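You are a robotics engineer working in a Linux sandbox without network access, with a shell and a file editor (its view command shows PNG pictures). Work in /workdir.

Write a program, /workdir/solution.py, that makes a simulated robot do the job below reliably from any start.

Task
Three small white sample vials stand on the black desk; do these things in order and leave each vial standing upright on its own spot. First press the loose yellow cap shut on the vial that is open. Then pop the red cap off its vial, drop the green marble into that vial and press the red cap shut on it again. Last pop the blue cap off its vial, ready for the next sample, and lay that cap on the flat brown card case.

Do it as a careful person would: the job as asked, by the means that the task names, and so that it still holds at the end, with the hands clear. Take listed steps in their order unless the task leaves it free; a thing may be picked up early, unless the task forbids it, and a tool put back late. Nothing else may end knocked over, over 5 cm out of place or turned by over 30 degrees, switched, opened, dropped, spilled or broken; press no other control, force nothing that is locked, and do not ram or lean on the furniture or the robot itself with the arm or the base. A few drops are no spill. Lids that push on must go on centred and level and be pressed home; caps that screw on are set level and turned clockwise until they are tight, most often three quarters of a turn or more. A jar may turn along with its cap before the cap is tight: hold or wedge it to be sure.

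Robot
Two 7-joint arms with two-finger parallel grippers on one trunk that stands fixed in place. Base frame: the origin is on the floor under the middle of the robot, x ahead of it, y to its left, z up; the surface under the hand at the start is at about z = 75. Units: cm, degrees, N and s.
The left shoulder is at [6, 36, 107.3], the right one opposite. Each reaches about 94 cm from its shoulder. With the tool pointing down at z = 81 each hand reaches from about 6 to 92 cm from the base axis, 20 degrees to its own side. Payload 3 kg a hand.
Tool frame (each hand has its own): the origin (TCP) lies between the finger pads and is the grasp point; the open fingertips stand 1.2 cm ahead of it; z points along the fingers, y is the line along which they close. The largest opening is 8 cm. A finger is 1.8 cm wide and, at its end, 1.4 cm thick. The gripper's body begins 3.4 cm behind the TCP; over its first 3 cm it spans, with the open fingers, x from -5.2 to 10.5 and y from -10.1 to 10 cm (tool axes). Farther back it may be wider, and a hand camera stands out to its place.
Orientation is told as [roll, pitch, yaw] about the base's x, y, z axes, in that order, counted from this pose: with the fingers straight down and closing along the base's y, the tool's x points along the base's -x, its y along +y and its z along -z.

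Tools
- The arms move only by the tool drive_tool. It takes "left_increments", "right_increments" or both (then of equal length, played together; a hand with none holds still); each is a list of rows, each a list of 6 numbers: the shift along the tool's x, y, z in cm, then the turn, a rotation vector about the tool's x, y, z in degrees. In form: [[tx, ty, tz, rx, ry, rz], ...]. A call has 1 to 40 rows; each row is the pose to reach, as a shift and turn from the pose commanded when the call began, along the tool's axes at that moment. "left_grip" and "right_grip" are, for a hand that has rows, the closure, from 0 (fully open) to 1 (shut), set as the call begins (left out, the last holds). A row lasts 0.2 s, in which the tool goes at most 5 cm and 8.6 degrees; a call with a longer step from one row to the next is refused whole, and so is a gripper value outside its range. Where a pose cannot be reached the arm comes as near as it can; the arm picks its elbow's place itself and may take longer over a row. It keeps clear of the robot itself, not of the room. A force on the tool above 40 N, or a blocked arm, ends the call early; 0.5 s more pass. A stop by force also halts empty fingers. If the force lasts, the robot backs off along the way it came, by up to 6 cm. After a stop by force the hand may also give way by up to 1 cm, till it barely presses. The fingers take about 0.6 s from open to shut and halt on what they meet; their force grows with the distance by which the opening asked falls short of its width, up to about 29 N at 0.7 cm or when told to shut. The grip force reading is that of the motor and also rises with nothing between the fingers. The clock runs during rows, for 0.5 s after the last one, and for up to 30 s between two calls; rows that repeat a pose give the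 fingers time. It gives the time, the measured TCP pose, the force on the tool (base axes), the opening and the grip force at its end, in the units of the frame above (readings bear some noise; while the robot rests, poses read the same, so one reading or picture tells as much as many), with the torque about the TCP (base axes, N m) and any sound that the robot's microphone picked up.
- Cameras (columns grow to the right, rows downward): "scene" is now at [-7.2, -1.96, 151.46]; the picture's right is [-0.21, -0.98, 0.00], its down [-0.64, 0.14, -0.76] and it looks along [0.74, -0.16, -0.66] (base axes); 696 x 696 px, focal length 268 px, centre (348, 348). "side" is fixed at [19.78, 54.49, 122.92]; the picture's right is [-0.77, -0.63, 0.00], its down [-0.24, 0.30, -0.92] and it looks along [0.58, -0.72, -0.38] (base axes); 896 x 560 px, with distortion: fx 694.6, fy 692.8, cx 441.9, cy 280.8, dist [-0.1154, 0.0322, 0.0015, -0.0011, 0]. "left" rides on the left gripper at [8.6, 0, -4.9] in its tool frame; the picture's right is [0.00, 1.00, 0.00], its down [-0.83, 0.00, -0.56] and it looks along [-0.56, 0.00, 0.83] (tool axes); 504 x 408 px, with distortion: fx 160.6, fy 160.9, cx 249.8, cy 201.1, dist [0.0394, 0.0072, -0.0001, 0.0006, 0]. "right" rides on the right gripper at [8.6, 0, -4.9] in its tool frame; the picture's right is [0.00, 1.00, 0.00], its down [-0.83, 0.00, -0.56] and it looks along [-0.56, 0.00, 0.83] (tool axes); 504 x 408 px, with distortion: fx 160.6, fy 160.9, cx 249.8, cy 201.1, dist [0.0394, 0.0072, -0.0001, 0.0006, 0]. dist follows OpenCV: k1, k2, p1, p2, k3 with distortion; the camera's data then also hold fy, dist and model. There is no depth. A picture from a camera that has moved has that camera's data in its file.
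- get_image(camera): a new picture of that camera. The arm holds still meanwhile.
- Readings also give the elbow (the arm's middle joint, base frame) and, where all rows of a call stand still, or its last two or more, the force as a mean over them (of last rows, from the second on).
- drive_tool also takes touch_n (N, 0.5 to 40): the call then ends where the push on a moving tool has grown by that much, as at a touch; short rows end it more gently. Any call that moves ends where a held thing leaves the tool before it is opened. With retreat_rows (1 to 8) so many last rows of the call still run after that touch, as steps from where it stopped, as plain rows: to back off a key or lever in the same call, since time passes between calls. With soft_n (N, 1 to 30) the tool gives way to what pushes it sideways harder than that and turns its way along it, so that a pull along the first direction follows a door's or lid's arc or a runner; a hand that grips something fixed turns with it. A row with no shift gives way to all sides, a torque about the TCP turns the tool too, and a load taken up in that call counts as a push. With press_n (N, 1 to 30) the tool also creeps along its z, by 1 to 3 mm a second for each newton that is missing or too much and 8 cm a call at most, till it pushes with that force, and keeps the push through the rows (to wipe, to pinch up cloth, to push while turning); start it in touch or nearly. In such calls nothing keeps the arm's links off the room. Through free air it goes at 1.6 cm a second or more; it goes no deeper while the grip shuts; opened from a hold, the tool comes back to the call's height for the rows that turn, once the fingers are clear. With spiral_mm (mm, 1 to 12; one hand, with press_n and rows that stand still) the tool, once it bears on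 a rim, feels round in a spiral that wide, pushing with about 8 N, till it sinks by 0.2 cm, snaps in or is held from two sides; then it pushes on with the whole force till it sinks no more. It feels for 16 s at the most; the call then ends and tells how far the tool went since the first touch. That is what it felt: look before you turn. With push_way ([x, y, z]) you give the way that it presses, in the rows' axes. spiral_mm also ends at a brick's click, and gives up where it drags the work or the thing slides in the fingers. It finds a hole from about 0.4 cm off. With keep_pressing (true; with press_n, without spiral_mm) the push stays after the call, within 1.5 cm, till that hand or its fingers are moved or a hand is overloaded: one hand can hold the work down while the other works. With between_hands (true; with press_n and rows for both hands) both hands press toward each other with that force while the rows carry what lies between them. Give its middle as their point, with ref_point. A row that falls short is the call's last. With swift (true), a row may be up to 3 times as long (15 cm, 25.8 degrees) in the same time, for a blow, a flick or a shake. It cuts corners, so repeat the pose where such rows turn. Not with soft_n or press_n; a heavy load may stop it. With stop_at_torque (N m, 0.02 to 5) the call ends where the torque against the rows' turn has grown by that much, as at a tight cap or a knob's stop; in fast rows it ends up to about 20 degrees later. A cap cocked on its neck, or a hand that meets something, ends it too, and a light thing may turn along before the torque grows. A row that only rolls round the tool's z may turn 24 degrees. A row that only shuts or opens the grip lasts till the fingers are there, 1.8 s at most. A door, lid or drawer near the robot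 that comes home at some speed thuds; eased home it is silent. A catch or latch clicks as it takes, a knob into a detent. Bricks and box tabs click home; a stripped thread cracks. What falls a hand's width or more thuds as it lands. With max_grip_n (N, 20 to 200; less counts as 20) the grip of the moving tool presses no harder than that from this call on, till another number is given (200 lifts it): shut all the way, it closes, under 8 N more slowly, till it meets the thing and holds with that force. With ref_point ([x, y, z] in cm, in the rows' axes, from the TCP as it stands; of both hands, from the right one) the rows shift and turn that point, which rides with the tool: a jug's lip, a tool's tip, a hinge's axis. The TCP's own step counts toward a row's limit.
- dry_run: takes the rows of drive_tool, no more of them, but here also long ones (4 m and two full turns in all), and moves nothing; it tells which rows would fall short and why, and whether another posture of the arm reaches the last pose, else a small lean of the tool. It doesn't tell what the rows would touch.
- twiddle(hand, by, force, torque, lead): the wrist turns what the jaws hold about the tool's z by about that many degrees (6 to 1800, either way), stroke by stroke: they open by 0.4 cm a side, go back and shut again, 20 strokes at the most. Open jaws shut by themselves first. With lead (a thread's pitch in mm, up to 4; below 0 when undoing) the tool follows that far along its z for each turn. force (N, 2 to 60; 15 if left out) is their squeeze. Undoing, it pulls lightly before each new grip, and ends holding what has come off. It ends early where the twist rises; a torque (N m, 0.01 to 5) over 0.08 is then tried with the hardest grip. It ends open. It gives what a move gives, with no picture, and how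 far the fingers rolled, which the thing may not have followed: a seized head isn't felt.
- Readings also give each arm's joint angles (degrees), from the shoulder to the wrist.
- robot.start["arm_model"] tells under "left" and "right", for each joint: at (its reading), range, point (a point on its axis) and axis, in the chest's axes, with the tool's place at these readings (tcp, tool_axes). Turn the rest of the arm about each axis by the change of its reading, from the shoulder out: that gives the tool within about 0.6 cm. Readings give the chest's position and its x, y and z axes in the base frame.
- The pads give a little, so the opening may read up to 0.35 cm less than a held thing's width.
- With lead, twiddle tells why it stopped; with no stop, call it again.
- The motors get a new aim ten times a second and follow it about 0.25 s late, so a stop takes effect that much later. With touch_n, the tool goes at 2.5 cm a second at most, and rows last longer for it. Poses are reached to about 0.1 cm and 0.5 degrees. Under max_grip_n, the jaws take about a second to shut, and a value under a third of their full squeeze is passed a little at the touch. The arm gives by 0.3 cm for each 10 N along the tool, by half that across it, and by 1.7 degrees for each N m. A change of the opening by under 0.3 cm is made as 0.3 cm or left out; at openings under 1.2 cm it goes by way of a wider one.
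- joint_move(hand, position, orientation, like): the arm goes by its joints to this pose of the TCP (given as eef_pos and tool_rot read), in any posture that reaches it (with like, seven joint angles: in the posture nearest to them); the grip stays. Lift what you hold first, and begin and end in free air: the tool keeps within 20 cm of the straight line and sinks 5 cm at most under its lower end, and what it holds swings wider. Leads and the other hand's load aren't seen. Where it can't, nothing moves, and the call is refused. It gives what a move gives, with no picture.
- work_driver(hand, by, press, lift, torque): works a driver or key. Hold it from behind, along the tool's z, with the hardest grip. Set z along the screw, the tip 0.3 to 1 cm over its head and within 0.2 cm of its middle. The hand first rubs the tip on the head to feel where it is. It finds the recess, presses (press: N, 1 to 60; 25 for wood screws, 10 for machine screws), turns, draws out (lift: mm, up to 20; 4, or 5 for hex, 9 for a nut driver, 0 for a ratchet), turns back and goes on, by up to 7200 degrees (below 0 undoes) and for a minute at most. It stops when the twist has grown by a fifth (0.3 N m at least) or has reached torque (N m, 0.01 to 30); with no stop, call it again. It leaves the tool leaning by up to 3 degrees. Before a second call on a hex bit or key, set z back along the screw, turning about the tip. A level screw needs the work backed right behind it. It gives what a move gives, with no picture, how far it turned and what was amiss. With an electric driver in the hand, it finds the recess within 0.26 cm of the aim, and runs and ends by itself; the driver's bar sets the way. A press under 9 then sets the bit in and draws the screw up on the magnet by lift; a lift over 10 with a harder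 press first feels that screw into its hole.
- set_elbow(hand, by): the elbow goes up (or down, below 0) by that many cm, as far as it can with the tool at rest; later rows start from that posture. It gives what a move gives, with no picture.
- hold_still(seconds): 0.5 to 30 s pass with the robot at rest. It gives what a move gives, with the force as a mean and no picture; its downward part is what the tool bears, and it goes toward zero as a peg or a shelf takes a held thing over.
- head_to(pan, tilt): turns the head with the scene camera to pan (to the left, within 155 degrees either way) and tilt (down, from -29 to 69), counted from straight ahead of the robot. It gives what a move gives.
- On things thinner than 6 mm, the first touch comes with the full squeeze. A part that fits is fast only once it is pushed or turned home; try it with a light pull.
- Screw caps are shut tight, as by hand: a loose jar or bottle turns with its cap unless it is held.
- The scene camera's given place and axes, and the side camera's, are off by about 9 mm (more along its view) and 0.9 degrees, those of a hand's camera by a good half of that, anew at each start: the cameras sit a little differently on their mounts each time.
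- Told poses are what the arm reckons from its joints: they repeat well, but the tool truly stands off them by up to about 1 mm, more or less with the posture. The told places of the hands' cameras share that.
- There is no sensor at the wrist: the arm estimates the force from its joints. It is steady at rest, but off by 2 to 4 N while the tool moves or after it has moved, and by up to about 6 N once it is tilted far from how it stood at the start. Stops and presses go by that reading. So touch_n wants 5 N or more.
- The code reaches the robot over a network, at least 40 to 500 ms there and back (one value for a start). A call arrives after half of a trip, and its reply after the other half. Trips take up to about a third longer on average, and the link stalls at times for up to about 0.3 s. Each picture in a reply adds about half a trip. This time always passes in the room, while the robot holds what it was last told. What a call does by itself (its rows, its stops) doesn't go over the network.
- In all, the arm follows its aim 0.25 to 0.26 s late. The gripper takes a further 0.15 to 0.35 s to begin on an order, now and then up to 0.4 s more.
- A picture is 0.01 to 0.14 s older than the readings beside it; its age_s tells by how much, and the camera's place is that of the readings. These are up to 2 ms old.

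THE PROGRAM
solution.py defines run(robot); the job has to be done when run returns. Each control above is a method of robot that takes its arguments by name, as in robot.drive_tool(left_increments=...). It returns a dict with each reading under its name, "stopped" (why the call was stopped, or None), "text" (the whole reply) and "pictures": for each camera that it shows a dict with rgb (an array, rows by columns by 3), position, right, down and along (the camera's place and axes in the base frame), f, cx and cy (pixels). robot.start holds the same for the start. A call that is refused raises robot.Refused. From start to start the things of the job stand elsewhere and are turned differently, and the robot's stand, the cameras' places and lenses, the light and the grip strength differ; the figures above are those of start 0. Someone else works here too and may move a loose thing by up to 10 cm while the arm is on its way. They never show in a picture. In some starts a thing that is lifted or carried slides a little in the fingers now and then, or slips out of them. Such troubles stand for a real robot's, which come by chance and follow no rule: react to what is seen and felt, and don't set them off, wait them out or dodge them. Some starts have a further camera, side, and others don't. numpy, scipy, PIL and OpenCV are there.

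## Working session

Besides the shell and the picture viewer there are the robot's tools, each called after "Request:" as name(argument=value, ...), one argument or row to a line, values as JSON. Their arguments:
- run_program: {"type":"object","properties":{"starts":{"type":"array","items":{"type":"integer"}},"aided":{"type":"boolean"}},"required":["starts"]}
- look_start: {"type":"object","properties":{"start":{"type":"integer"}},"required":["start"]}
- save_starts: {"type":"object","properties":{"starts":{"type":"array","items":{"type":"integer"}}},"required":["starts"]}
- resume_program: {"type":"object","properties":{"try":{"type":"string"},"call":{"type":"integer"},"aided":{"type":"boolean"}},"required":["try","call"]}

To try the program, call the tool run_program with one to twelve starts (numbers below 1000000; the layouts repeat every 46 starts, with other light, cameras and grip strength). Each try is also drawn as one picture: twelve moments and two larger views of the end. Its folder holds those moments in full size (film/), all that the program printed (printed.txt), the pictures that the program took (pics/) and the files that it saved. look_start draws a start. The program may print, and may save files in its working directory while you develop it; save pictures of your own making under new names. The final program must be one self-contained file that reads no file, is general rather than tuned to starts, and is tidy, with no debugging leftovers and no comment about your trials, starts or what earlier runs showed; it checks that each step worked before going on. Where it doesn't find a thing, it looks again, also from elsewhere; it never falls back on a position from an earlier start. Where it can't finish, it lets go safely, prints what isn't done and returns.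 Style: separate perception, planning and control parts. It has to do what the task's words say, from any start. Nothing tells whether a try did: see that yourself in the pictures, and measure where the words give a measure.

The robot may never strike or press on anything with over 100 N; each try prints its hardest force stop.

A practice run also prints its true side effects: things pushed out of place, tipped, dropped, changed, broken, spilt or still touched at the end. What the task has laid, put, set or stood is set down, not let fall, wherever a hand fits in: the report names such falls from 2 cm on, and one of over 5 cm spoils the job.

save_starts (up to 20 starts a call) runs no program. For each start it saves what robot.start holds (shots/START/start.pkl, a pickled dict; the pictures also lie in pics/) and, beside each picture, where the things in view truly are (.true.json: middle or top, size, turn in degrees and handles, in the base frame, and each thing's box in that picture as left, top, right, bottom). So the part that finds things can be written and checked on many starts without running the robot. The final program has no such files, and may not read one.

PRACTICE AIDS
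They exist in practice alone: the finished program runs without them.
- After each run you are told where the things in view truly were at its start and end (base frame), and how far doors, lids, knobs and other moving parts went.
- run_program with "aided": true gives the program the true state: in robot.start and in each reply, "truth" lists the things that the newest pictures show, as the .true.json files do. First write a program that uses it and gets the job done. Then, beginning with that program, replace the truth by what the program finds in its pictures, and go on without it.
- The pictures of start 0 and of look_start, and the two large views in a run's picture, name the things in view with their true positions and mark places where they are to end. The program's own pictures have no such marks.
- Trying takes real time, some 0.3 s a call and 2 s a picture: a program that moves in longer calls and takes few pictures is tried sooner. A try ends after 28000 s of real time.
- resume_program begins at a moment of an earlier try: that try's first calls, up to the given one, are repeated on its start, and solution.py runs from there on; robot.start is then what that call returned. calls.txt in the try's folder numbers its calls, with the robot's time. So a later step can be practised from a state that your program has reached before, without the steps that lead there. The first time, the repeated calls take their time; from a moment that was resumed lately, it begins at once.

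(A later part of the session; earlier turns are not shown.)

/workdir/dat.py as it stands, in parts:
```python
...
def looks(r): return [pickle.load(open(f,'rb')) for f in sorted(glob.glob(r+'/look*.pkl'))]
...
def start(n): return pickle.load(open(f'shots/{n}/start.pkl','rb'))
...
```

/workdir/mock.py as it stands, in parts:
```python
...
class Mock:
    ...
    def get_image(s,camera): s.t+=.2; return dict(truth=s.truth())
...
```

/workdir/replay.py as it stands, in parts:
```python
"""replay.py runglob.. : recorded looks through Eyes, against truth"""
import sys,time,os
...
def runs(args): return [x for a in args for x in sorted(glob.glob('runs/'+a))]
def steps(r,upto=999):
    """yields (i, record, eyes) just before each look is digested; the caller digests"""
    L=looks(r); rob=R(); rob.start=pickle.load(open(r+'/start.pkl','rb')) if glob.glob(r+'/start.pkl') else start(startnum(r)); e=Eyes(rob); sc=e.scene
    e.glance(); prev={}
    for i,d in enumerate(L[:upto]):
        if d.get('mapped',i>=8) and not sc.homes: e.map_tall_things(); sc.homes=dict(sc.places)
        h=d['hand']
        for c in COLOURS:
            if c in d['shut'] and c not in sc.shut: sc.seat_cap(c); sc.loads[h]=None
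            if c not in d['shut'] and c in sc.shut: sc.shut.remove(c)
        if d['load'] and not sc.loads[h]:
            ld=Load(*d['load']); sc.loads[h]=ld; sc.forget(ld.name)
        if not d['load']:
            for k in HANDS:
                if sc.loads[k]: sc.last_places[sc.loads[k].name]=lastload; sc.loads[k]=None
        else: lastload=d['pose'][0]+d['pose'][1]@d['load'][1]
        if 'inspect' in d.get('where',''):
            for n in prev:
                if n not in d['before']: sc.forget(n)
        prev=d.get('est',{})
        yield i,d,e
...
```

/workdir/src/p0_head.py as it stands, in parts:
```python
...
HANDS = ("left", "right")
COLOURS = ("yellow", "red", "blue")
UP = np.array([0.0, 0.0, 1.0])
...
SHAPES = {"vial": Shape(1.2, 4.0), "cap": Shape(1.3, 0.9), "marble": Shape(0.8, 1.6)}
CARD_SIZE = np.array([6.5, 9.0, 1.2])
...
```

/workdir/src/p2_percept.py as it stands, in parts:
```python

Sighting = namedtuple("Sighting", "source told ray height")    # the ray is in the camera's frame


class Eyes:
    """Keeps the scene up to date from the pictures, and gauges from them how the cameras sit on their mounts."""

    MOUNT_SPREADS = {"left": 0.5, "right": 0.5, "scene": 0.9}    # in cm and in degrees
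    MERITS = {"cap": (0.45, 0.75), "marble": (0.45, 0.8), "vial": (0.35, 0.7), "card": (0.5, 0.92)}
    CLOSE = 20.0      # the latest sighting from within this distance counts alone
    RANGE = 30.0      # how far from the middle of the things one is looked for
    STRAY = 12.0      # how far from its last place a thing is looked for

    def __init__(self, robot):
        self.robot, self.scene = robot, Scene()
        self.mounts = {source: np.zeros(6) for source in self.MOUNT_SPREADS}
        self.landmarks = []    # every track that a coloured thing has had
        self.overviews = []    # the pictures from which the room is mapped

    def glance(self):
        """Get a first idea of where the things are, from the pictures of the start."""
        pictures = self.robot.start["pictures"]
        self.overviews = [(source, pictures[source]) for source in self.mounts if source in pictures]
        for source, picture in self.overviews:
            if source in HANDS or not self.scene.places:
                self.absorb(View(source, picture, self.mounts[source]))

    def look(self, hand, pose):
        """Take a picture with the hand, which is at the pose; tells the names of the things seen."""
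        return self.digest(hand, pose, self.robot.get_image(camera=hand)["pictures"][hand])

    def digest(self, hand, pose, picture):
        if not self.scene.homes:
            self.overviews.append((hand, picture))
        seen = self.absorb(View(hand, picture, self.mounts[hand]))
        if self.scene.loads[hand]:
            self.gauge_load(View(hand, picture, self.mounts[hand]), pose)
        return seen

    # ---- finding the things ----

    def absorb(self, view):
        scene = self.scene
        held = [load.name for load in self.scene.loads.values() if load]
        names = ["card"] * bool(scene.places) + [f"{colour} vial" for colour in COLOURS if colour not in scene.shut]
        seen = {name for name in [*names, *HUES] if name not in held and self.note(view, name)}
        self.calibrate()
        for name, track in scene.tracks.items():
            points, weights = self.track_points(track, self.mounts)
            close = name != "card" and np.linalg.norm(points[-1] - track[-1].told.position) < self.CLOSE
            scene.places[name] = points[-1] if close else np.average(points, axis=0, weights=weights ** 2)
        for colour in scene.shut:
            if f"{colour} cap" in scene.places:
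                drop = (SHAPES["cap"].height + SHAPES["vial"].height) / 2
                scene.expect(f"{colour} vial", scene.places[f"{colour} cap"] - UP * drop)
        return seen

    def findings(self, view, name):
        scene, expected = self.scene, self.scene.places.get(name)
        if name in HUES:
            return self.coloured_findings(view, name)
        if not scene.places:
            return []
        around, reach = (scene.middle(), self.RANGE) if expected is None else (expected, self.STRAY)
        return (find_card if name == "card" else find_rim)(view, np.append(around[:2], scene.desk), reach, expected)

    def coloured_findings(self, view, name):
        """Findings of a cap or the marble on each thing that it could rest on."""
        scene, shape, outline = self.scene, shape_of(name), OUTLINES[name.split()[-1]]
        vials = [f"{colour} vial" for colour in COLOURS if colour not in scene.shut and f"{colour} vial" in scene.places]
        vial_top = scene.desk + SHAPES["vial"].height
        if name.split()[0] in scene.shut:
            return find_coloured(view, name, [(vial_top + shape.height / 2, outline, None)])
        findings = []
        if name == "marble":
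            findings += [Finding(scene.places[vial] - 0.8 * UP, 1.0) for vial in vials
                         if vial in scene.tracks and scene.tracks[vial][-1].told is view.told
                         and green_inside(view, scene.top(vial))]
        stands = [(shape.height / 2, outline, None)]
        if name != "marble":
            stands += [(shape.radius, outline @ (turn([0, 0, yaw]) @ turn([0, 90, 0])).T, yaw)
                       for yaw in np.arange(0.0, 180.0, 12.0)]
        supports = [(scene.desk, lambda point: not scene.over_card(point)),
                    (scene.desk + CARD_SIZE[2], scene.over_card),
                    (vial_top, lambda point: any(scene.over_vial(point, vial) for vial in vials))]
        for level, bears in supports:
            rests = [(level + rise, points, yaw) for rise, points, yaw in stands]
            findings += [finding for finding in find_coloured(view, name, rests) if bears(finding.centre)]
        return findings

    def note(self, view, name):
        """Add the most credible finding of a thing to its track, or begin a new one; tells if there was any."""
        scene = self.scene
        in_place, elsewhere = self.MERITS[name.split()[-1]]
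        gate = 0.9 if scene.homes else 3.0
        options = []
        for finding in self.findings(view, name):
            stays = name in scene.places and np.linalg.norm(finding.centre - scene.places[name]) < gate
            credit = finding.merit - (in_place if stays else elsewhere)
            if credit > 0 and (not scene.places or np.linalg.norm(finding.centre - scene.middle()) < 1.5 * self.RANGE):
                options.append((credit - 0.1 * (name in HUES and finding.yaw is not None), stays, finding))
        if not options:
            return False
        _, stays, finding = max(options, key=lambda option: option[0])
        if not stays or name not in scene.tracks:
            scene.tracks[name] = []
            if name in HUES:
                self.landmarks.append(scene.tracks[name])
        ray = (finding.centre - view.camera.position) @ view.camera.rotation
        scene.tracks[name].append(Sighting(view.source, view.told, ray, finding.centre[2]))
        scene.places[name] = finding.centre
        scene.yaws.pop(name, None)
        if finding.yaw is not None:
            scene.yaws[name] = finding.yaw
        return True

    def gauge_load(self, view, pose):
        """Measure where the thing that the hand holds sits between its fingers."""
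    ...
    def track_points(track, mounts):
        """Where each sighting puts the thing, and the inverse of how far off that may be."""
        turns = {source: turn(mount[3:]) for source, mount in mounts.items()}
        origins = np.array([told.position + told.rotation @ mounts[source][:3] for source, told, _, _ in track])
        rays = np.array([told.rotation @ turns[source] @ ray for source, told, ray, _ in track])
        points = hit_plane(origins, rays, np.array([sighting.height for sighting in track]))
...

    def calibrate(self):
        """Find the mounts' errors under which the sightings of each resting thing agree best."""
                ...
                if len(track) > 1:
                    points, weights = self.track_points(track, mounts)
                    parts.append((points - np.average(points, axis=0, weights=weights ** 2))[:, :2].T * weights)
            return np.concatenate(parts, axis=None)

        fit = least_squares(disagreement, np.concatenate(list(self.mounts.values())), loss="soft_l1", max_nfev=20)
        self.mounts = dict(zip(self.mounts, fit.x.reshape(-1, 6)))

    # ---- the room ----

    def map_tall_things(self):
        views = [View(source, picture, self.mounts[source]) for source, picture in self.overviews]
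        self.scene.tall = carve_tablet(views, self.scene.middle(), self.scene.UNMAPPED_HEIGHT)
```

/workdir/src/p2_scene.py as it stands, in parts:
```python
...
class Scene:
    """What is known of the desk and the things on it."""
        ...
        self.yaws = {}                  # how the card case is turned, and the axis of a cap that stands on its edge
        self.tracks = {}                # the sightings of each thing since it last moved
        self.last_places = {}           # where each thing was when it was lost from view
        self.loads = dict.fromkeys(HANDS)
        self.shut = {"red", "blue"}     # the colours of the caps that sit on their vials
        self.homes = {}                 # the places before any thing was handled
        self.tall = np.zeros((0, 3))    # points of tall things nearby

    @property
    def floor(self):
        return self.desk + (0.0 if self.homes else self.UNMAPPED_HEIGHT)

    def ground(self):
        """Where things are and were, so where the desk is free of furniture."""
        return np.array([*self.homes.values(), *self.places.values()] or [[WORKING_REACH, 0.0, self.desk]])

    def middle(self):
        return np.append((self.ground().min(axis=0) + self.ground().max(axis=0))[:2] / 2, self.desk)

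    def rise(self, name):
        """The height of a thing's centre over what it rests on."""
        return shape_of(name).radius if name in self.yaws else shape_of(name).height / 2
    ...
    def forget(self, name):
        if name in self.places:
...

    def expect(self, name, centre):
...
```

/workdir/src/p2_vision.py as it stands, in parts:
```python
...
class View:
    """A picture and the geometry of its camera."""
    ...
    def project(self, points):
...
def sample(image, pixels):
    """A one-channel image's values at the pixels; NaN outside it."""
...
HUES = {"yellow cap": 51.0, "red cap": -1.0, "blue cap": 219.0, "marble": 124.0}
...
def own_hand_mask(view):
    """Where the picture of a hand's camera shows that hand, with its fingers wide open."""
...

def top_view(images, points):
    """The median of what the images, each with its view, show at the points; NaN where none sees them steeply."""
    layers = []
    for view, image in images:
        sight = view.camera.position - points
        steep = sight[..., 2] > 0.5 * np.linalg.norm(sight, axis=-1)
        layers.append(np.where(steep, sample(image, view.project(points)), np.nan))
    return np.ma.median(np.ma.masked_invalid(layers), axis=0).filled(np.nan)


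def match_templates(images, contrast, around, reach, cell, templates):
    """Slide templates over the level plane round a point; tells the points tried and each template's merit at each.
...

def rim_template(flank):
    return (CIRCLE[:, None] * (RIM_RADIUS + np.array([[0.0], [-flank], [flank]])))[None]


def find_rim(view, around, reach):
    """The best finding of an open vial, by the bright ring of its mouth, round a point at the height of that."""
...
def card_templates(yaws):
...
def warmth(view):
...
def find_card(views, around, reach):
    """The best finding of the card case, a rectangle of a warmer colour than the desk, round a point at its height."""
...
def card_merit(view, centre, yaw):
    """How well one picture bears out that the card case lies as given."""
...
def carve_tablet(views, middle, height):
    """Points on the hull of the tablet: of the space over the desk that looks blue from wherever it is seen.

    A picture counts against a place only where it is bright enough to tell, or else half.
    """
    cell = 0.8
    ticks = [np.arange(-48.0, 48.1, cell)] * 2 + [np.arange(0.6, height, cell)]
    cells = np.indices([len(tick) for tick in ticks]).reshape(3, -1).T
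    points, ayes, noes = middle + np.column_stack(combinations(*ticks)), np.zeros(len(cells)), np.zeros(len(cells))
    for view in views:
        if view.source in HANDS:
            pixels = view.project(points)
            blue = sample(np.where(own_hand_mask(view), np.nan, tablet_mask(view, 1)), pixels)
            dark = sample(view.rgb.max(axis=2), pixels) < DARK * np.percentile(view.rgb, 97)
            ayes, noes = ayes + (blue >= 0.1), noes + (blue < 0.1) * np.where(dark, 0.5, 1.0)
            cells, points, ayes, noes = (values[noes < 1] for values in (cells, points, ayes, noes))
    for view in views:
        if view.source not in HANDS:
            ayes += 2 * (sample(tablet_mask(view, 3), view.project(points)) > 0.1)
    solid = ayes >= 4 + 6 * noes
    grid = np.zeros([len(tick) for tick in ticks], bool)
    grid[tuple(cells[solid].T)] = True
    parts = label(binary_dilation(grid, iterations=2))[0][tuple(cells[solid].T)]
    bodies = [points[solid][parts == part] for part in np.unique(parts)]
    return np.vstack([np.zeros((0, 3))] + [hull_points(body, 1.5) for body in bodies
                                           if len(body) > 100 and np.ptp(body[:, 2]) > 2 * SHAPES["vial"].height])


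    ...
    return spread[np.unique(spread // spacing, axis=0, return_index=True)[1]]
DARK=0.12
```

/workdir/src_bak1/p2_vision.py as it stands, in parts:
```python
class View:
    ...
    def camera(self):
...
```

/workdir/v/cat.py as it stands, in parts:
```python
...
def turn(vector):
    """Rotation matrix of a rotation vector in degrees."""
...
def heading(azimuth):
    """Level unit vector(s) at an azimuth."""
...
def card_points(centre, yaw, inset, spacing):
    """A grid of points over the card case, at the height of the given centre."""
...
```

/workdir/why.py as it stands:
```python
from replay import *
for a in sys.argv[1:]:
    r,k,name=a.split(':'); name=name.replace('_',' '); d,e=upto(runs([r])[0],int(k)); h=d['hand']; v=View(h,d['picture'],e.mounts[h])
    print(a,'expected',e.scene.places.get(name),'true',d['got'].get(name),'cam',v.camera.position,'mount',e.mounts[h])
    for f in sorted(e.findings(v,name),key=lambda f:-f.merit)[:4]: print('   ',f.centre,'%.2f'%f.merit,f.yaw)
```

```bash
cd /workdir && python - <<'EOF'
import re
p='src/p2_vision.py'; s=open(p).read()
s=s.replace("DARK=0.12\n","").replace("DARK=0.12","").replace("< DARK * np.percentile","< 0.12 * np.percentile")
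open(p,'w').write(s)

p='src/p2_percept.py'; s=open(p).read()
a=s.index('class Eyes:'); b=s.index('    def coloured_findings')
s=s[:a]+'''class Eyes:
    """Keeps the scene up to date from the pictures, and gauges from them how the cameras sit on their mounts."""

    MOUNT_SPREADS = {"left": 0.5, "right": 0.5, "scene": 0.9}    # in cm and in degrees
    MERITS = {"cap": Merits(0.25, 0.55, 0.75), "marble": Merits(0.3, 0.5, 0.8),
              "vial": Merits(0.3, 0.35, 0.7), "card": Merits(0.4, 0.7, 0.7)}
    CLOSE = 20.0      # the latest sighting from within this distance counts alone
    RANGE = 30.0      # how far from the middle of the things one is looked for

    def __init__(self, robot):
        self.robot, self.scene = robot, Scene()
        self.mounts = {source: np.zeros(6) for source in self.MOUNT_SPREADS}
        self.landmarks = []    # every track that a coloured thing has had
        self.album = []        # the latest pictures, each with the name of its camera

    def glance(self):
        """Get a first idea of where the things are, from the pictures of the start."""
        pictures = self.robot.start["pictures"]
        self.album = [(source, pictures[source]) for source in self.mounts if source in pictures]
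        for view in self.views():
            if view.source in HANDS or not self.scene.places:
                self.absorb(view)

    def look(self, hand, pose):
        """Take a picture with the hand, which is at the pose; tells the names of the things seen."""
        return self.digest(hand, pose, self.robot.get_image(camera=hand)["pictures"][hand])

    def digest(self, hand, pose, picture):
        self.album.append((hand, picture))
        seen = self.absorb(View(hand, picture, self.mounts[hand]))
        if self.scene.loads[hand]:
            self.gauge_load(View(hand, picture, self.mounts[hand]), pose)
        return seen

    def views(self):
        return [View(source, picture, self.mounts[source]) for source, picture in self.album]

    # ---- finding the things ----

    def absorb(self, view):
        scene = self.scene
        held = [load.name for load in scene.loads.values() if load]
        open_vials = [f"{colour} vial" for colour in COLOURS if colour not in scene.shut]
        seen = {name for name in [*open_vials, *HUES] if name not in held and self.note(view, name)}
        self.calibrate()
        for name, track in scene.tracks.items():
            points, weights = self.track_points(track, self.mounts)
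            close = np.linalg.norm(points[-1] - track[-1].told.position) < self.CLOSE
            scene.places[name] = points[-1] if close else np.average(points, axis=0, weights=weights ** 2)
        for colour in scene.shut:
            if f"{colour} cap" in scene.places:
                drop = (SHAPES["cap"].height + SHAPES["vial"].height) / 2
                scene.expect(f"{colour} vial", scene.places[f"{colour} cap"] - UP * drop)
        if "card" in scene.places and card_merit(view, scene.places["card"], scene.yaws["card"]) > self.MERITS["card"].seen:
            seen.add("card")
        return seen

    def findings(self, view, name):
        scene = self.scene
        if name in HUES:
            return self.coloured_findings(view, name)
        searches = [(scene.middle(), self.RANGE)] if scene.places else []
        if name in scene.places:
            searches.append((scene.places[name], scene.leeway))
        return [find_rim(view, np.append(around[:2], scene.desk + SHAPES["vial"].height), reach)
                for around, reach in searches]

'''+s[b:]
a=s.index('    def note(self'); b=s.index('        if not stays or name not in scene.tracks:')
s=s[:a]+'''    def note(self, view, name):
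        """Add the most credible finding of a thing to its track, or begin a new one; tells if the thing was seen."""
        scene, merits = self.scene, self.MERITS[name.split()[-1]]
        options, glimpsed = [], False
        for finding in self.findings(view, name):
            stays = name in scene.places and np.linalg.norm(finding.centre - scene.places[name]) < scene.leeway
            glimpsed |= stays and finding.merit > merits.seen
            credit = finding.merit - (merits.measured if stays else merits.found)
            if credit > 0 and (not scene.places or np.linalg.norm(finding.centre - scene.middle()) < 1.5 * self.RANGE):
                options.append((credit - 0.1 * (finding.yaw is not None), stays, finding))
        if not options:
            return glimpsed
        _, stays, finding = max(options, key=lambda option: option[0])
'''+s[b:]
a=s.index('    # ---- the room ----')
s=s[:a]+'''    # ---- what takes many pictures to find ----

    def map_card(self):
        views = [view for view in self.views() if view.source in HANDS]
        finding = find_card(views, self.scene.middle() + UP * CARD_SIZE[2] / 2, self.RANGE)
        self.scene.forget("card")
        if finding.merit > self.MERITS["card"].found:
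            self.scene.places["card"], self.scene.yaws["card"] = finding.centre, finding.yaw

    def map_tall_things(self):
        self.scene.tall = carve_tablet(self.views(), self.scene.middle(), self.scene.UNMAPPED_HEIGHT)
'''
s=s.replace('''# the ray is in the camera's frame
''','''# the ray is in the camera's frame
Merits = namedtuple("Merits", "seen measured found")           # the least for a thing in its place, and elsewhere
''')
open(p,'w').write(s)

p='src/p2_scene.py'; s=open(p).read()
s=s.replace('''    def ground(self):''','''    @property
    def leeway(self):
        """How far off its known place a thing may seem to be that has not moved."""
        return 0.9 if self.homes else 3.0

    def ground(self):''')
open(p,'w').write(s)
EOF
cat tm2.py | head -30; cat tmap.py
```

```text
from replay import *
ims=[]
for r in runs(sys.argv[1:]):
    ov,mounts,mid,tab=pickle.load(open(r+'/ov.pkl','rb'))
    o=tab-[50.1,-26.8,85.1]; w=np.array([.515,.857,0]); n=np.array([.857,-.515,0]); a=np.radians(22); up=UP*np.cos(a)+n*np.sin(a); c=np.array([50.1,-26.8,85.3])+o-.5*n
    T=np.array([c+a*w+b*up for a in np.linspace(-12.4,12.4,14) for b in np.linspace(-9.3,9.3,10) if abs(a)>12 or abs(b)>9])
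    for s,p in ov:
        v=View(s,p,mounts[s]); im=(255*(p['rgb']/255.)**.7).astype(np.uint8); m=tablet_mask(v,1).astype(np.uint8)
        cv2.drawContours(im,cv2.findContours(m,cv2.RETR_LIST,cv2.CHAIN_APPROX_NONE)[0],-1,(255,255,0),1)
        if s in HANDS: cv2.drawContours(im,cv2.findContours(own_hand_mask(v).astype(np.uint8),cv2.RETR_LIST,cv2.CHAIN_APPROX_NONE)[0],-1,(0,255,0),1)
        for q in v.project(T):
            if np.abs(q).max()<2000: cv2.circle(im,tuple(np.round(q).astype(int)),2,(255,0,0),-1)
        if s in HANDS: ims.append(cv2.resize(im,(390,316),interpolation=cv2.INTER_AREA))
while len(ims)%4: ims.append(ims[0]*0)
cv2.imwrite('v/a.png',np.vstack([np.hstack(ims[i:i+4]) for i in range(0,len(ims),4)])[...,::-1])
from replay import *
def survey(r):
    L=looks(r); rob=R(); rob.start=pickle.load(open(r+'/start.pkl','rb')) if glob.glob(r+'/start.pkl') else start(startnum(r)); e=Eyes(rob); e.glance()
    for d in L:
        if d['mapped']: break
        e.digest(d['hand'],Pose(*d['pose']),d['picture'])
    tab=np.array([t for d in L[:10] for t in d['truth'] if t['name']=='tablet'][0]['centre'])
    return e,tab
if __name__=='__main__':
  for r in [x for a in sys.argv[1:] for x in sorted(glob.glob('runs/'+a))]:
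    e,tab=survey(r); pickle.dump((e.overviews,e.mounts,e.scene.middle(),tab),open(r+'/ov.pkl','wb'))
```

```bash
cd /workdir && python - <<'EOF'
s=open('replay.py').read()
s=s.replace("e.map_tall_things(); sc.homes=dict(sc.places)","e.map_card(); e.map_tall_things(); sc.homes=dict(sc.places)")
open('replay.py','w').write(s)
s=open('tmap.py').read().replace('e.overviews','e.album'); open('tmap.py','w').write(s)
EOF
cat > e11.py <<'EOF'
from replay import *
def one(r):
    ov,mounts,mid,tab=pickle.load(open(r+'/ov.pkl','rb')); L=looks(r)
    c=[t for d in L[:10] for t in d['truth'] if t['name']=='card case'][0]; true=np.array(c['centre'])
    V=[View(s,p,mounts[s]) for s,p in ov if s in HANDS][:10]; t=time.process_time()
    f=find_card(V,mid+UP*.6,30); t=time.process_time()-t
    images = [(view, np.where(own_hand_mask(view), np.nan, warmth(view))) for view in V]
    pts,m=match_templates(images,.04,mid+UP*.6,30,.3,card_templates(np.arange(0,180,10.))); far=np.linalg.norm(pts-true,axis=1)>9
    out='%s merit %.2f err %s yaw %.1f second %.2f cpu %.1f |'%(r[5:],f.merit,f.centre-true,(f.yaw-c['yaw']+90)%180-90,m[:,far].max(),t)
    for i,d in enumerate(L):
        if d['load'] and d['load'][0]=='blue cap':
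            v=View(d['hand'],d['picture'],mounts[d['hand']])
            sh=[card_merit(v,f.centre+k*heading(a),f.yaw) for k in (2,5) for a in np.arange(0,360,45.)]
            out+=' [%d %s %.2f /2: %.2f /5: %.2f]'%(i,'drift' in d.get('where',''),card_merit(v,f.centre,f.yaw),max(sh[:8]),max(sh[8:]))
    return out
import multiprocessing as mp
for s in mp.Pool(2).imap(one,runs(sys.argv[1:])): print(s,flush=True)
EOF
time python e11.py '013*' '014*'
```

```text
013_start6 merit 1.00 err [ 0.32 -0.16 -0.  ] yaw 0.4 second 0.82 cpu 0.3 | [42 True 1.00 /2: 0.65 /5: 0.17] [43 False 0.60 /2: 0.50 /5: 0.18]
013_start7 merit 0.99 err [ 0.49 -0.23 -0.  ] yaw 0.3 second 0.90 cpu 0.3 | [43 False 0.61 /2: 0.43 /5: 0.41] [48 True 0.99 /2: 0.63 /5: 0.28] [49 False 0.77 /2: 0.36 /5: 0.21]
013_start8 merit 1.00 err [-0.17 -0.06  0.  ] yaw 0.3 second 0.80 cpu 0.2 | [42 True 0.67 /2: 0.54 /5: 0.15] [43 False 0.21 /2: 0.25 /5: 0.18]
013_start9 merit 0.99 err [ 0.19 -0.12 -0.  ] yaw -1.5 second 0.76 cpu 0.2 | [42 True 0.45 /2: 0.58 /5: 0.24] [43 False 0.66 /2: 0.31 /5: 0.32]
014_start10 merit 0.99 err [ 0.23 -0.16  0.  ] yaw -0.1 second 0.89 cpu 0.2 | [42 True 0.83 /2: 0.51 /5: 0.15] [43 False 0.85 /2: 0.36 /5: 0.20]
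014_start11 merit 0.99 err [ 0.36 -0.25 -0.  ] yaw 0.9 second 0.86 cpu 0.2 | [46 True 0.91 /2: 0.56 /5: 0.32] [47 False 0.82 /2: 0.41 /5: 0.36]
014_start12 merit 1.00 err [ 0.17 -0.2   0.  ] yaw -0.3 second 0.92 cpu 0.2 |
014_start13 merit 1.00 err [ 0.21 -0.31  0.  ] yaw -1.2 second 0.88 cpu 0.2 | [48 True 0.51 /2: 0.44 /5: 0.29] [49 False 0.74 /2: 0.40 /5: 0.13]
014_start14 merit 0.99 err [0.19 0.03 0.  ] yaw 0.3 second 0.90 cpu 0.2 | [46 True 0.75 /2: 0.55 /5: 0.33] [47 False 0.70 /2: 0.38 /5: 0.10]
014_start15 merit 1.00 err [ 0.08 -0.23  0.  ] yaw 0.0 second 0.89 cpu 0.2 | [43 True 0.78 /2: 0.49 /5: 0.27] [44 False 0.85 /2: 0.35 /5: 0.29]
014_start16 merit 1.00 err [ 0.17 -0.21 -0.  ] yaw -0.1 second 0.92 cpu 0.2 | [42 True 0.74 /2: 0.49 /5: 0.14] [43 False 0.63 /2: 0.42 /5: 0.28]
014_start17 merit 1.00 err [ 0.17 -0.23 -0.  ] yaw 0.6 second 0.91 cpu 0.2 | [42 True 0.54 /2: 0.75 /5: 0.34] [43 False 0.69 /2: 0.31 /5: 0.33]
014_start18 merit 0.99 err [ 0.21 -0.27 -0.  ] yaw -1.4 second 0.78 cpu 0.2 | [42 True 0.72 /2: 0.59 /5: 0.27] [43 False 0.66 /2: 0.47 /5: 0.40]
014_start19 merit 0.98 err [-0.09 -0.2  -0.  ] yaw 0.1 second 0.83 cpu 0.2 | [42 False 0.25 /2: 0.16 /5: 0.09] [47 True 1.00 /2: 0.56 /5: 0.04] [48 False 0.74 /2: 0.41 /5: 0.17]
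014_start20 merit 0.99 err [ 0.14  0.08 -0.  ] yaw -0.2 second 0.84 cpu 0.2 |
014_start21 merit 1.00 err [ 0.13 -0.31  0.  ] yaw -0.2 second 0.74 cpu 0.2 | [42 True 0.76 /2: 0.56 /5: 0.06] [43 False 0.70 /2: 0.45 /5: 0.26]
real	0m6.603s
user	0m10.455s
sys	0m1.099s
```

```bash
cd /workdir && cat > e12.py <<'EOF'
from replay import *
ims=[]
for r in runs(sys.argv[1:]):
    ov,mounts,mid,tab=pickle.load(open(r+'/ov.pkl','rb')); L=looks(r)
    c=[t for d in L[:10] for t in d['truth'] if t['name']=='card case'][0]; true=np.array(c['centre'])
    V=[View(s,p,mounts[s]) for s,p in ov if s in HANDS][:10]
    images = [(view, np.where(own_hand_mask(view), np.nan, warmth(view))) for view in V]
    pts,m=match_templates(images,.04,mid+UP*.6,30,.3,card_templates(np.arange(0,180,10.))); far=np.linalg.norm(pts-true,axis=1)>9
    k,i=np.unravel_index((m*far).argmax(),m.shape)
    t=np.arange(-36,36,.18); P=mid+UP*.6+np.stack(np.meshgrid(-t,-t,[0.],indexing='ij'),-1)[:,:,0]
    im=np.stack([top_view([(v,np.where(own_hand_mask(v),np.nan,v.rgb[...,c])) for v in V],P) for c in range(3)],-1); im=(255*(np.nan_to_num(im)/255)**.6).astype(np.uint8).copy()
    q=pts[i]+np.array([[1,1,0],[1,-1,0],[-1,-1,0],[-1,1,0]])*CARD_SIZE/2@turn([0,0,10*k]).T
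    cv2.polylines(im,[np.round((36-(q-mid))[:,1::-1]/.18).astype(np.int32)],True,(0,255,0),1); ims.append(im)
    inner=lambda c,y:top_view(images,card_points(c,y,1.,1.)); br=lambda c,y:top_view([(v,v.rgb.mean(2)/np.percentile(v.rgb,97)) for v in V],card_points(c,y,1.,1.))
    print(r[5:],'true',true-mid,np.percentile(inner(true,c['yaw']),[10,50,90]),np.percentile(br(true,c['yaw']),[10,50,90]),'false',pts[i]-mid,np.percentile(inner(pts[i],10.*k),[10,50,90]),np.percentile(br(pts[i],10.*k),[10,50,90]))
cv2.imwrite('v/a.png',np.vstack([np.hstack(ims[i:i+4]) for i in range(0,8,4)])[...,::-1])
EOF
python e12.py '013*' '014*'
```

```text
013_start6 true [ 4.15 -5.24  0.6 ] [0.12 0.15 0.16] [0.19 0.2  0.21] false [-1.2 25.8  0.6] [0.11 0.19 0.26] [0.17 0.21 0.27]
013_start7 true [10.3  8.3  0.6] [0.12 0.19 0.2 ] [0.23 0.25 0.28] false [ 2.4 26.4  0.6] [0.21 0.33 0.36] [0.17 0.19 0.23]
013_start8 true [ -6.29 -17.6    0.6 ] [0.13 0.15 0.16] [0.3  0.31 0.33] false [ 2.7 23.4  0.6] [0.1  0.27 0.33] [0.09 0.16 0.2 ]
013_start9 true [11.17  1.37  0.6 ] [0.31 0.35 0.37] [0.08 0.08 0.09] false [-6.  29.7  0.6] [0.18 0.34 0.4 ] [0.22 0.26 0.3 ]
014_start10 true [4.6  1.63 0.6 ] [0.25 0.26 0.28] [0.18 0.19 0.21] false [ 0.  25.8  0.6] [0.24 0.36 0.41] [0.13 0.17 0.2 ]
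014_start11 true [ 5.45 -4.39  0.6 ] [0.2  0.23 0.24] [0.23 0.24 0.26] false [ 6.  25.5  0.6] [0.26 0.34 0.41] [0.13 0.18 0.22]
014_start12 true [ 0.62 10.91  0.6 ] [0.19 0.21 0.22] [0.36 0.38 0.42] false [-0.9 24.   0.6] [0.26 0.36 0.4 ] [0.17 0.21 0.27]
014_start13 true [ 0.41 -0.07  0.6 ] [0.27 0.28 0.3 ] [0.2  0.22 0.24] false [ 0.  25.5  0.6] [0.32 0.4  0.44] [0.17 0.23 0.3 ]
014_start14 true [ 6.27 12.06  0.6 ] [0.07 0.1  0.12] [0.33 0.35 0.37] false [ 2.4 24.   0.6] [0.08 0.16 0.25] [0.12 0.17 0.22]
014_start15 true [ 8.83 12.    0.6 ] [0.06 0.07 0.08] [0.26 0.28 0.31] false [ 3.6 24.   0.6] [0.06 0.25 0.32] [0.12 0.17 0.21]
014_start16 true [ 7.97 -3.93  0.6 ] [0.2  0.22 0.23] [0.23 0.24 0.26] false [ 5.1 26.7  0.6] [0.24 0.3  0.33] [0.13 0.17 0.21]
014_start17 true [7.19 3.59 0.6 ] [0.15 0.18 0.19] [0.31 0.32 0.33] false [ 5.1 26.7  0.6] [0.25 0.32 0.34] [0.16 0.22 0.27]
014_start18 true [ 1.76 -6.25  0.6 ] [0.28 0.31 0.31] [0.23 0.24 0.26] false [-0.3 25.2  0.6] [0.23 0.41 0.45] [0.15 0.18 0.23]
014_start19 true [14.3 11.2  0.6] [0.28 0.31 0.32] [0.17 0.19 0.21] false [-0.6 24.3  0.6] [0.23 0.37 0.42] [0.13 0.16 0.2 ]
014_start20 true [21.39 -1.1   0.6 ] [0.29 0.32 0.34] [0.09 0.11 0.13] false [-15.3  28.8   0.6] [0.31 0.42 0.43] [0.22 0.24 0.27]
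014_start21 true [10.05 -5.06  0.6 ] [0.21 0.23 0.24] [0.25 0.27 0.28] false [22.5 22.2  0.6] [0.15 0.21 0.26] [0.02 0.03 0.05]
```

View /workdir/v/a.png

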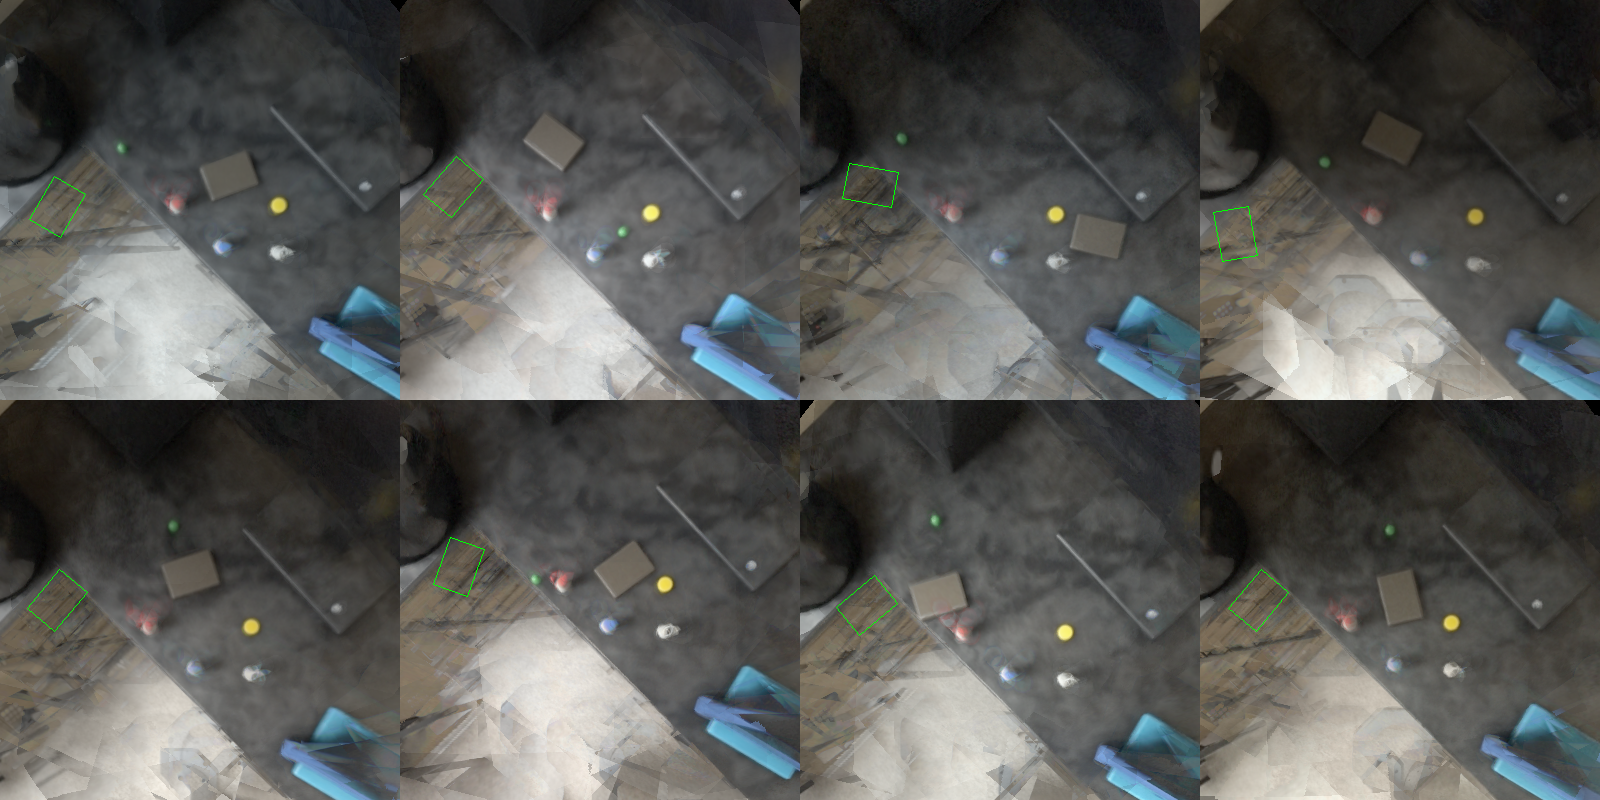

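```bash
cd /workdir && python - <<'EOF'
p='src/p2_vision.py'; s=open(p).read()
a=s.index('def top_view'); b=s.index('def rim_template')
s=s[:a]+'''def top_view(view, image, points):
    """What an image shows at the points of a level plane; NaN where it sees them at a shallow angle or not at all."""
    sight = view.camera.position - points
    return np.where(sight[..., 2] > 0.5 * np.linalg.norm(sight, axis=-1), sample(image, view.project(points)), np.nan)


def match_templates(images, contrast, around, reach, cell, templates):
    """Slide templates over the level plane round a point; tells the points tried and each template's merit at each.

    A template is a list of probes, each the offsets of a point that should be bright and of two that should be
    darker. The merit nears 1 when all probes find differences well above the contrast, in every image that shows
    them; it is less where most of the images do not.
    """
    margin, size = int(np.abs(templates).max() / cell) + 2, 2 * int(reach / cell) + 1
    ticks = cell * (np.arange(size + 2 * margin) - size // 2 - margin)
    points = around + np.stack(np.meshgrid(ticks, ticks, [0.0], indexing="ij"), axis=-1)[:, :, 0]
    plans = np.array([top_view(view, image, points) for view, image in images]) / contrast
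    merits = np.zeros((len(templates), size, size), np.float32)
    for merit, probes in zip(merits, np.rint(templates[..., :2] / cell).astype(int) + margin):
        for probe in probes:
            bright, *flanks = (plans[:, i:i + size, j:j + size] for i, j in probe)
            votes = np.tanh(bright - np.maximum(*flanks))
            merit += np.nansum(votes, axis=0) / np.maximum(np.isfinite(votes).sum(axis=0), len(plans) / 2) / len(probes)
    return points[margin:-margin, margin:-margin].reshape(-1, 3), merits.reshape(len(templates), -1)


'''+s[b:]
open(p,'w').write(s)
EOF
time python e11.py '013*' '014*' | cut -d'|' -f1
```

```text
013_start6 merit 0.98 err [ 0.35 -0.24 -0.  ] yaw 0.5 second 0.48 cpu 0.7 
013_start7 merit 0.97 err [ 0.44 -0.3   0.  ] yaw 1.4 second 0.61 cpu 0.6 
013_start8 merit 0.98 err [-0.14 -0.09  0.  ] yaw -0.1 second 0.43 cpu 0.7 
013_start9 merit 0.94 err [ 0.25 -0.22  0.  ] yaw -1.1 second 0.47 cpu 0.6 
014_start10 merit 0.96 err [ 0.26 -0.2   0.  ] yaw -0.4 second 0.59 cpu 0.6 
014_start11 merit 0.97 err [ 0.22 -0.18 -0.  ] yaw 0.8 second 0.51 cpu 0.6 
014_start12 merit 0.83 err [ 0.24 -0.2  -0.  ] yaw -0.2 second 0.61 cpu 0.6 
014_start13 merit 0.97 err [ 0.2  -0.32  0.  ] yaw -1.0 second 0.51 cpu 0.6 
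014_start14 merit 0.94 err [ 0.15 -0.09  0.  ] yaw 0.3 second 0.51 cpu 0.6 
014_start15 merit 0.94 err [ 0.08 -0.24 -0.  ] yaw 1.3 second 0.57 cpu 0.6 
014_start16 merit 0.99 err [ 0.18 -0.29  0.  ] yaw -0.5 second 0.60 cpu 0.6 
014_start17 merit 0.93 err [ 0.22 -0.21  0.  ] yaw 0.7 second 0.60 cpu 0.6 
014_start18 merit 0.98 err [ 0.21 -0.28 -0.  ] yaw -0.1 second 0.46 cpu 0.6 
014_start19 merit 0.96 err [-0.1  -0.23  0.  ] yaw 0.9 second 0.57 cpu 0.6 
014_start20 merit 0.97 err [0.05 0.02 0.  ] yaw 0.0 second 0.51 cpu 0.6 
014_start21 merit 0.99 err [ 0.12 -0.34  0.  ] yaw 0.1 second 0.47 cpu 0.6 
real	0m12.904s
user	0m23.314s
sys	0m1.115s
```

```bash
cd /workdir && sed -i 's/"card": Merits(0.4, 0.7, 0.7)/"card": Merits(0.35, 0.66, 0.66)/' src/p2_percept.py && time python replay.py '013*' '014*'
```

```text
013_start6 cpu 21 cap 0.15/0.21 vial 0.13/0.19 load 0.11/0.24 marble 0.13/0.16 card 0.40/0.40
  9r EDGE yellow cap 36.0
  34l load err [ 0.23 -0.07  0.05]
013_start7 cpu 26 cap 0.11/0.23 vial 0.13/0.17 load 0.10/0.23 marble 0.08/0.13 card 0.52/0.52
  16r target red cap err [-0.1   0.2  -0.05]
  29l MISSED marble (drop_marble/let_go)
  49l load err [0.18 0.14 0.05]
013_start8 cpu 25 cap 0.14/0.19 vial 0.16/0.17 load 0.14/0.25 marble 0.09/0.12 card 0.17/0.17
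  43r load err [-0.17  0.19 -0.06]
013_start9 cpu 25 cap 0.10/0.15 vial 0.13/0.16 load 0.07/0.10 marble 0.08/0.12 card 0.35/0.35
014_start10 cpu 24 cap 0.13/0.27 vial 0.12/0.19 load 0.08/0.13 marble 0.17/0.21 card 0.30/0.30
  16r target red cap err [ 0.13  0.24 -0.05]
  17r target red cap err [ 0.12  0.19 -0.05]
  18r target red cap err [ 0.12  0.2  -0.05]
014_start11 cpu 41 cap 0.14/0.25 vial 0.17/0.23 load 0.10/0.13 marble 0.13/0.19 card 0.26/0.26
  30l target red cap err [0.07 0.23 0.05]
  32l target red cap err [0.08 0.22 0.05]
  37l target red vial err [0.08 0.22 0.  ]
014_start12 cpu 22 cap 0.08/0.11 vial 0.01/0.01 load 0.06/0.07
014_start13 cpu 39 cap 0.11/0.19 vial 0.09/0.13 load 0.10/0.21 marble 0.09/0.12 card 0.36/0.36
  8r EDGE yellow cap 48.0
014_start14 cpu 27 cap 0.17/0.27 vial 0.13/0.14 load 0.14/0.21 marble 0.17/0.19 card 0.18/0.18
  20r target red cap err [-0.09  0.22 -0.05]
  21r target red cap err [-0.06  0.21 -0.05]
  39r target red cap err [-0.15  0.16 -0.05]
  40r target blue cap err [-0.14  0.17 -0.05]
  48r target blue cap err [-0.13  0.23  0.05]
014_start15 cpu 27 cap 0.11/0.24 vial 0.16/0.23 load 0.15/0.23 marble 0.08/0.10 card 0.28/0.28
  27l target red vial err [-0.22  0.07  0.  ]
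  29l MISSED marble (drop_marble/let_go)
  34r load err [-0.23  0.01 -0.05]
  45r target blue cap err [-0.16 -0.17  0.05]
014_start16 cpu 20 cap 0.10/0.17 vial 0.08/0.09 load 0.07/0.13 marble 0.06/0.08 card 0.31/0.31
014_start17 cpu 19 cap 0.14/0.22 vial 0.12/0.14 load 0.15/0.27 marble 0.10/0.10 card 0.28/0.28
  27r load err [-0.06  0.23  0.  ]
  34l load err [0.07 0.26 0.35]
014_start18 cpu 50 cap 0.12/0.16 vial 0.07/0.09 load 0.08/0.13 marble 0.04/0.05 card 0.33/0.33
014_start19 cpu 32 cap 0.13/0.21 vial 0.06/0.06 load 0.10/0.19 marble 0.06/0.12 card 0.24/0.24
014_start20 cpu 40 cap 0.08/0.11 vial 0.11/0.11 load 0.15/0.18
  23r MISSED red cap (open_vial/set_down/let_go)
014_start21 cpu 23 cap 0.11/0.15 vial 0.04/0.08 load 0.08/0.17 marble 0.05/0.09 card 0.34/0.34
real	3m58.813s
user	7m35.067s
sys	0m5.704s
```

```bash
cd /workdir && python why.py '013_start6:9:yellow_cap' '014_start13:8:yellow_cap' '013_start7:29:marble' '014_start15:29:marble'; python why2.py '013_start6:9:yellow_cap' '014_start13:8:yellow_cap'
```

```text
013_start6:9:yellow_cap expected [75.1  -8.38 75.45] true None cam [ 49.11 -17.85 116.47] mount [-0.11 -0.25  0.52  0.34 -0.67 -0.19]
    [74.61 -8.45 76.3 ] 0.93 36.0
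    [74.6 -8.5 76.3] 0.91 36.0
    [74.6 -8.5 76.3] 0.89 24.0
    [74.64 -8.46 76.3 ] 0.85 48.0
014_start13:8:yellow_cap expected [ 71.49 -11.92  75.45] true None cam [ 53.95 -29.16 115.83] mount [ 0.04 -0.04  1.22  0.33 -0.72 -0.32]
    [ 70.86 -12.41  76.3 ] 0.76 48.0
    [ 70.83 -12.4   76.3 ] 0.75 60.0
    [ 70.87 -12.43  76.3 ] 0.67 36.0
    [ 70.84 -12.4   76.3 ] 0.65 72.0
013_start7:29:marble expected None true [75.1  9.9 76.2] cam [72.85 14.37 87.23] mount [ 0.06 -0.21  0.47  0.29  0.1  -0.62]
014_start15:29:marble expected None true [71.3  6.4 76.2] cam [69.72  2.81 89.4 ] mount [-0.14  0.12  0.13  0.05  0.16  0.  ]Traceback (most recent call last):
  File "/workdir/why2.py", line 7, in <module>
    v=View(h,d['picture'],np.load(f)); true=d['got'][name]; c=v.project(true); S=6; o=np.round(c-40).astype(int)
                                            ~~~~~~~~^^^^^^
KeyError: 'yellow cap'
```

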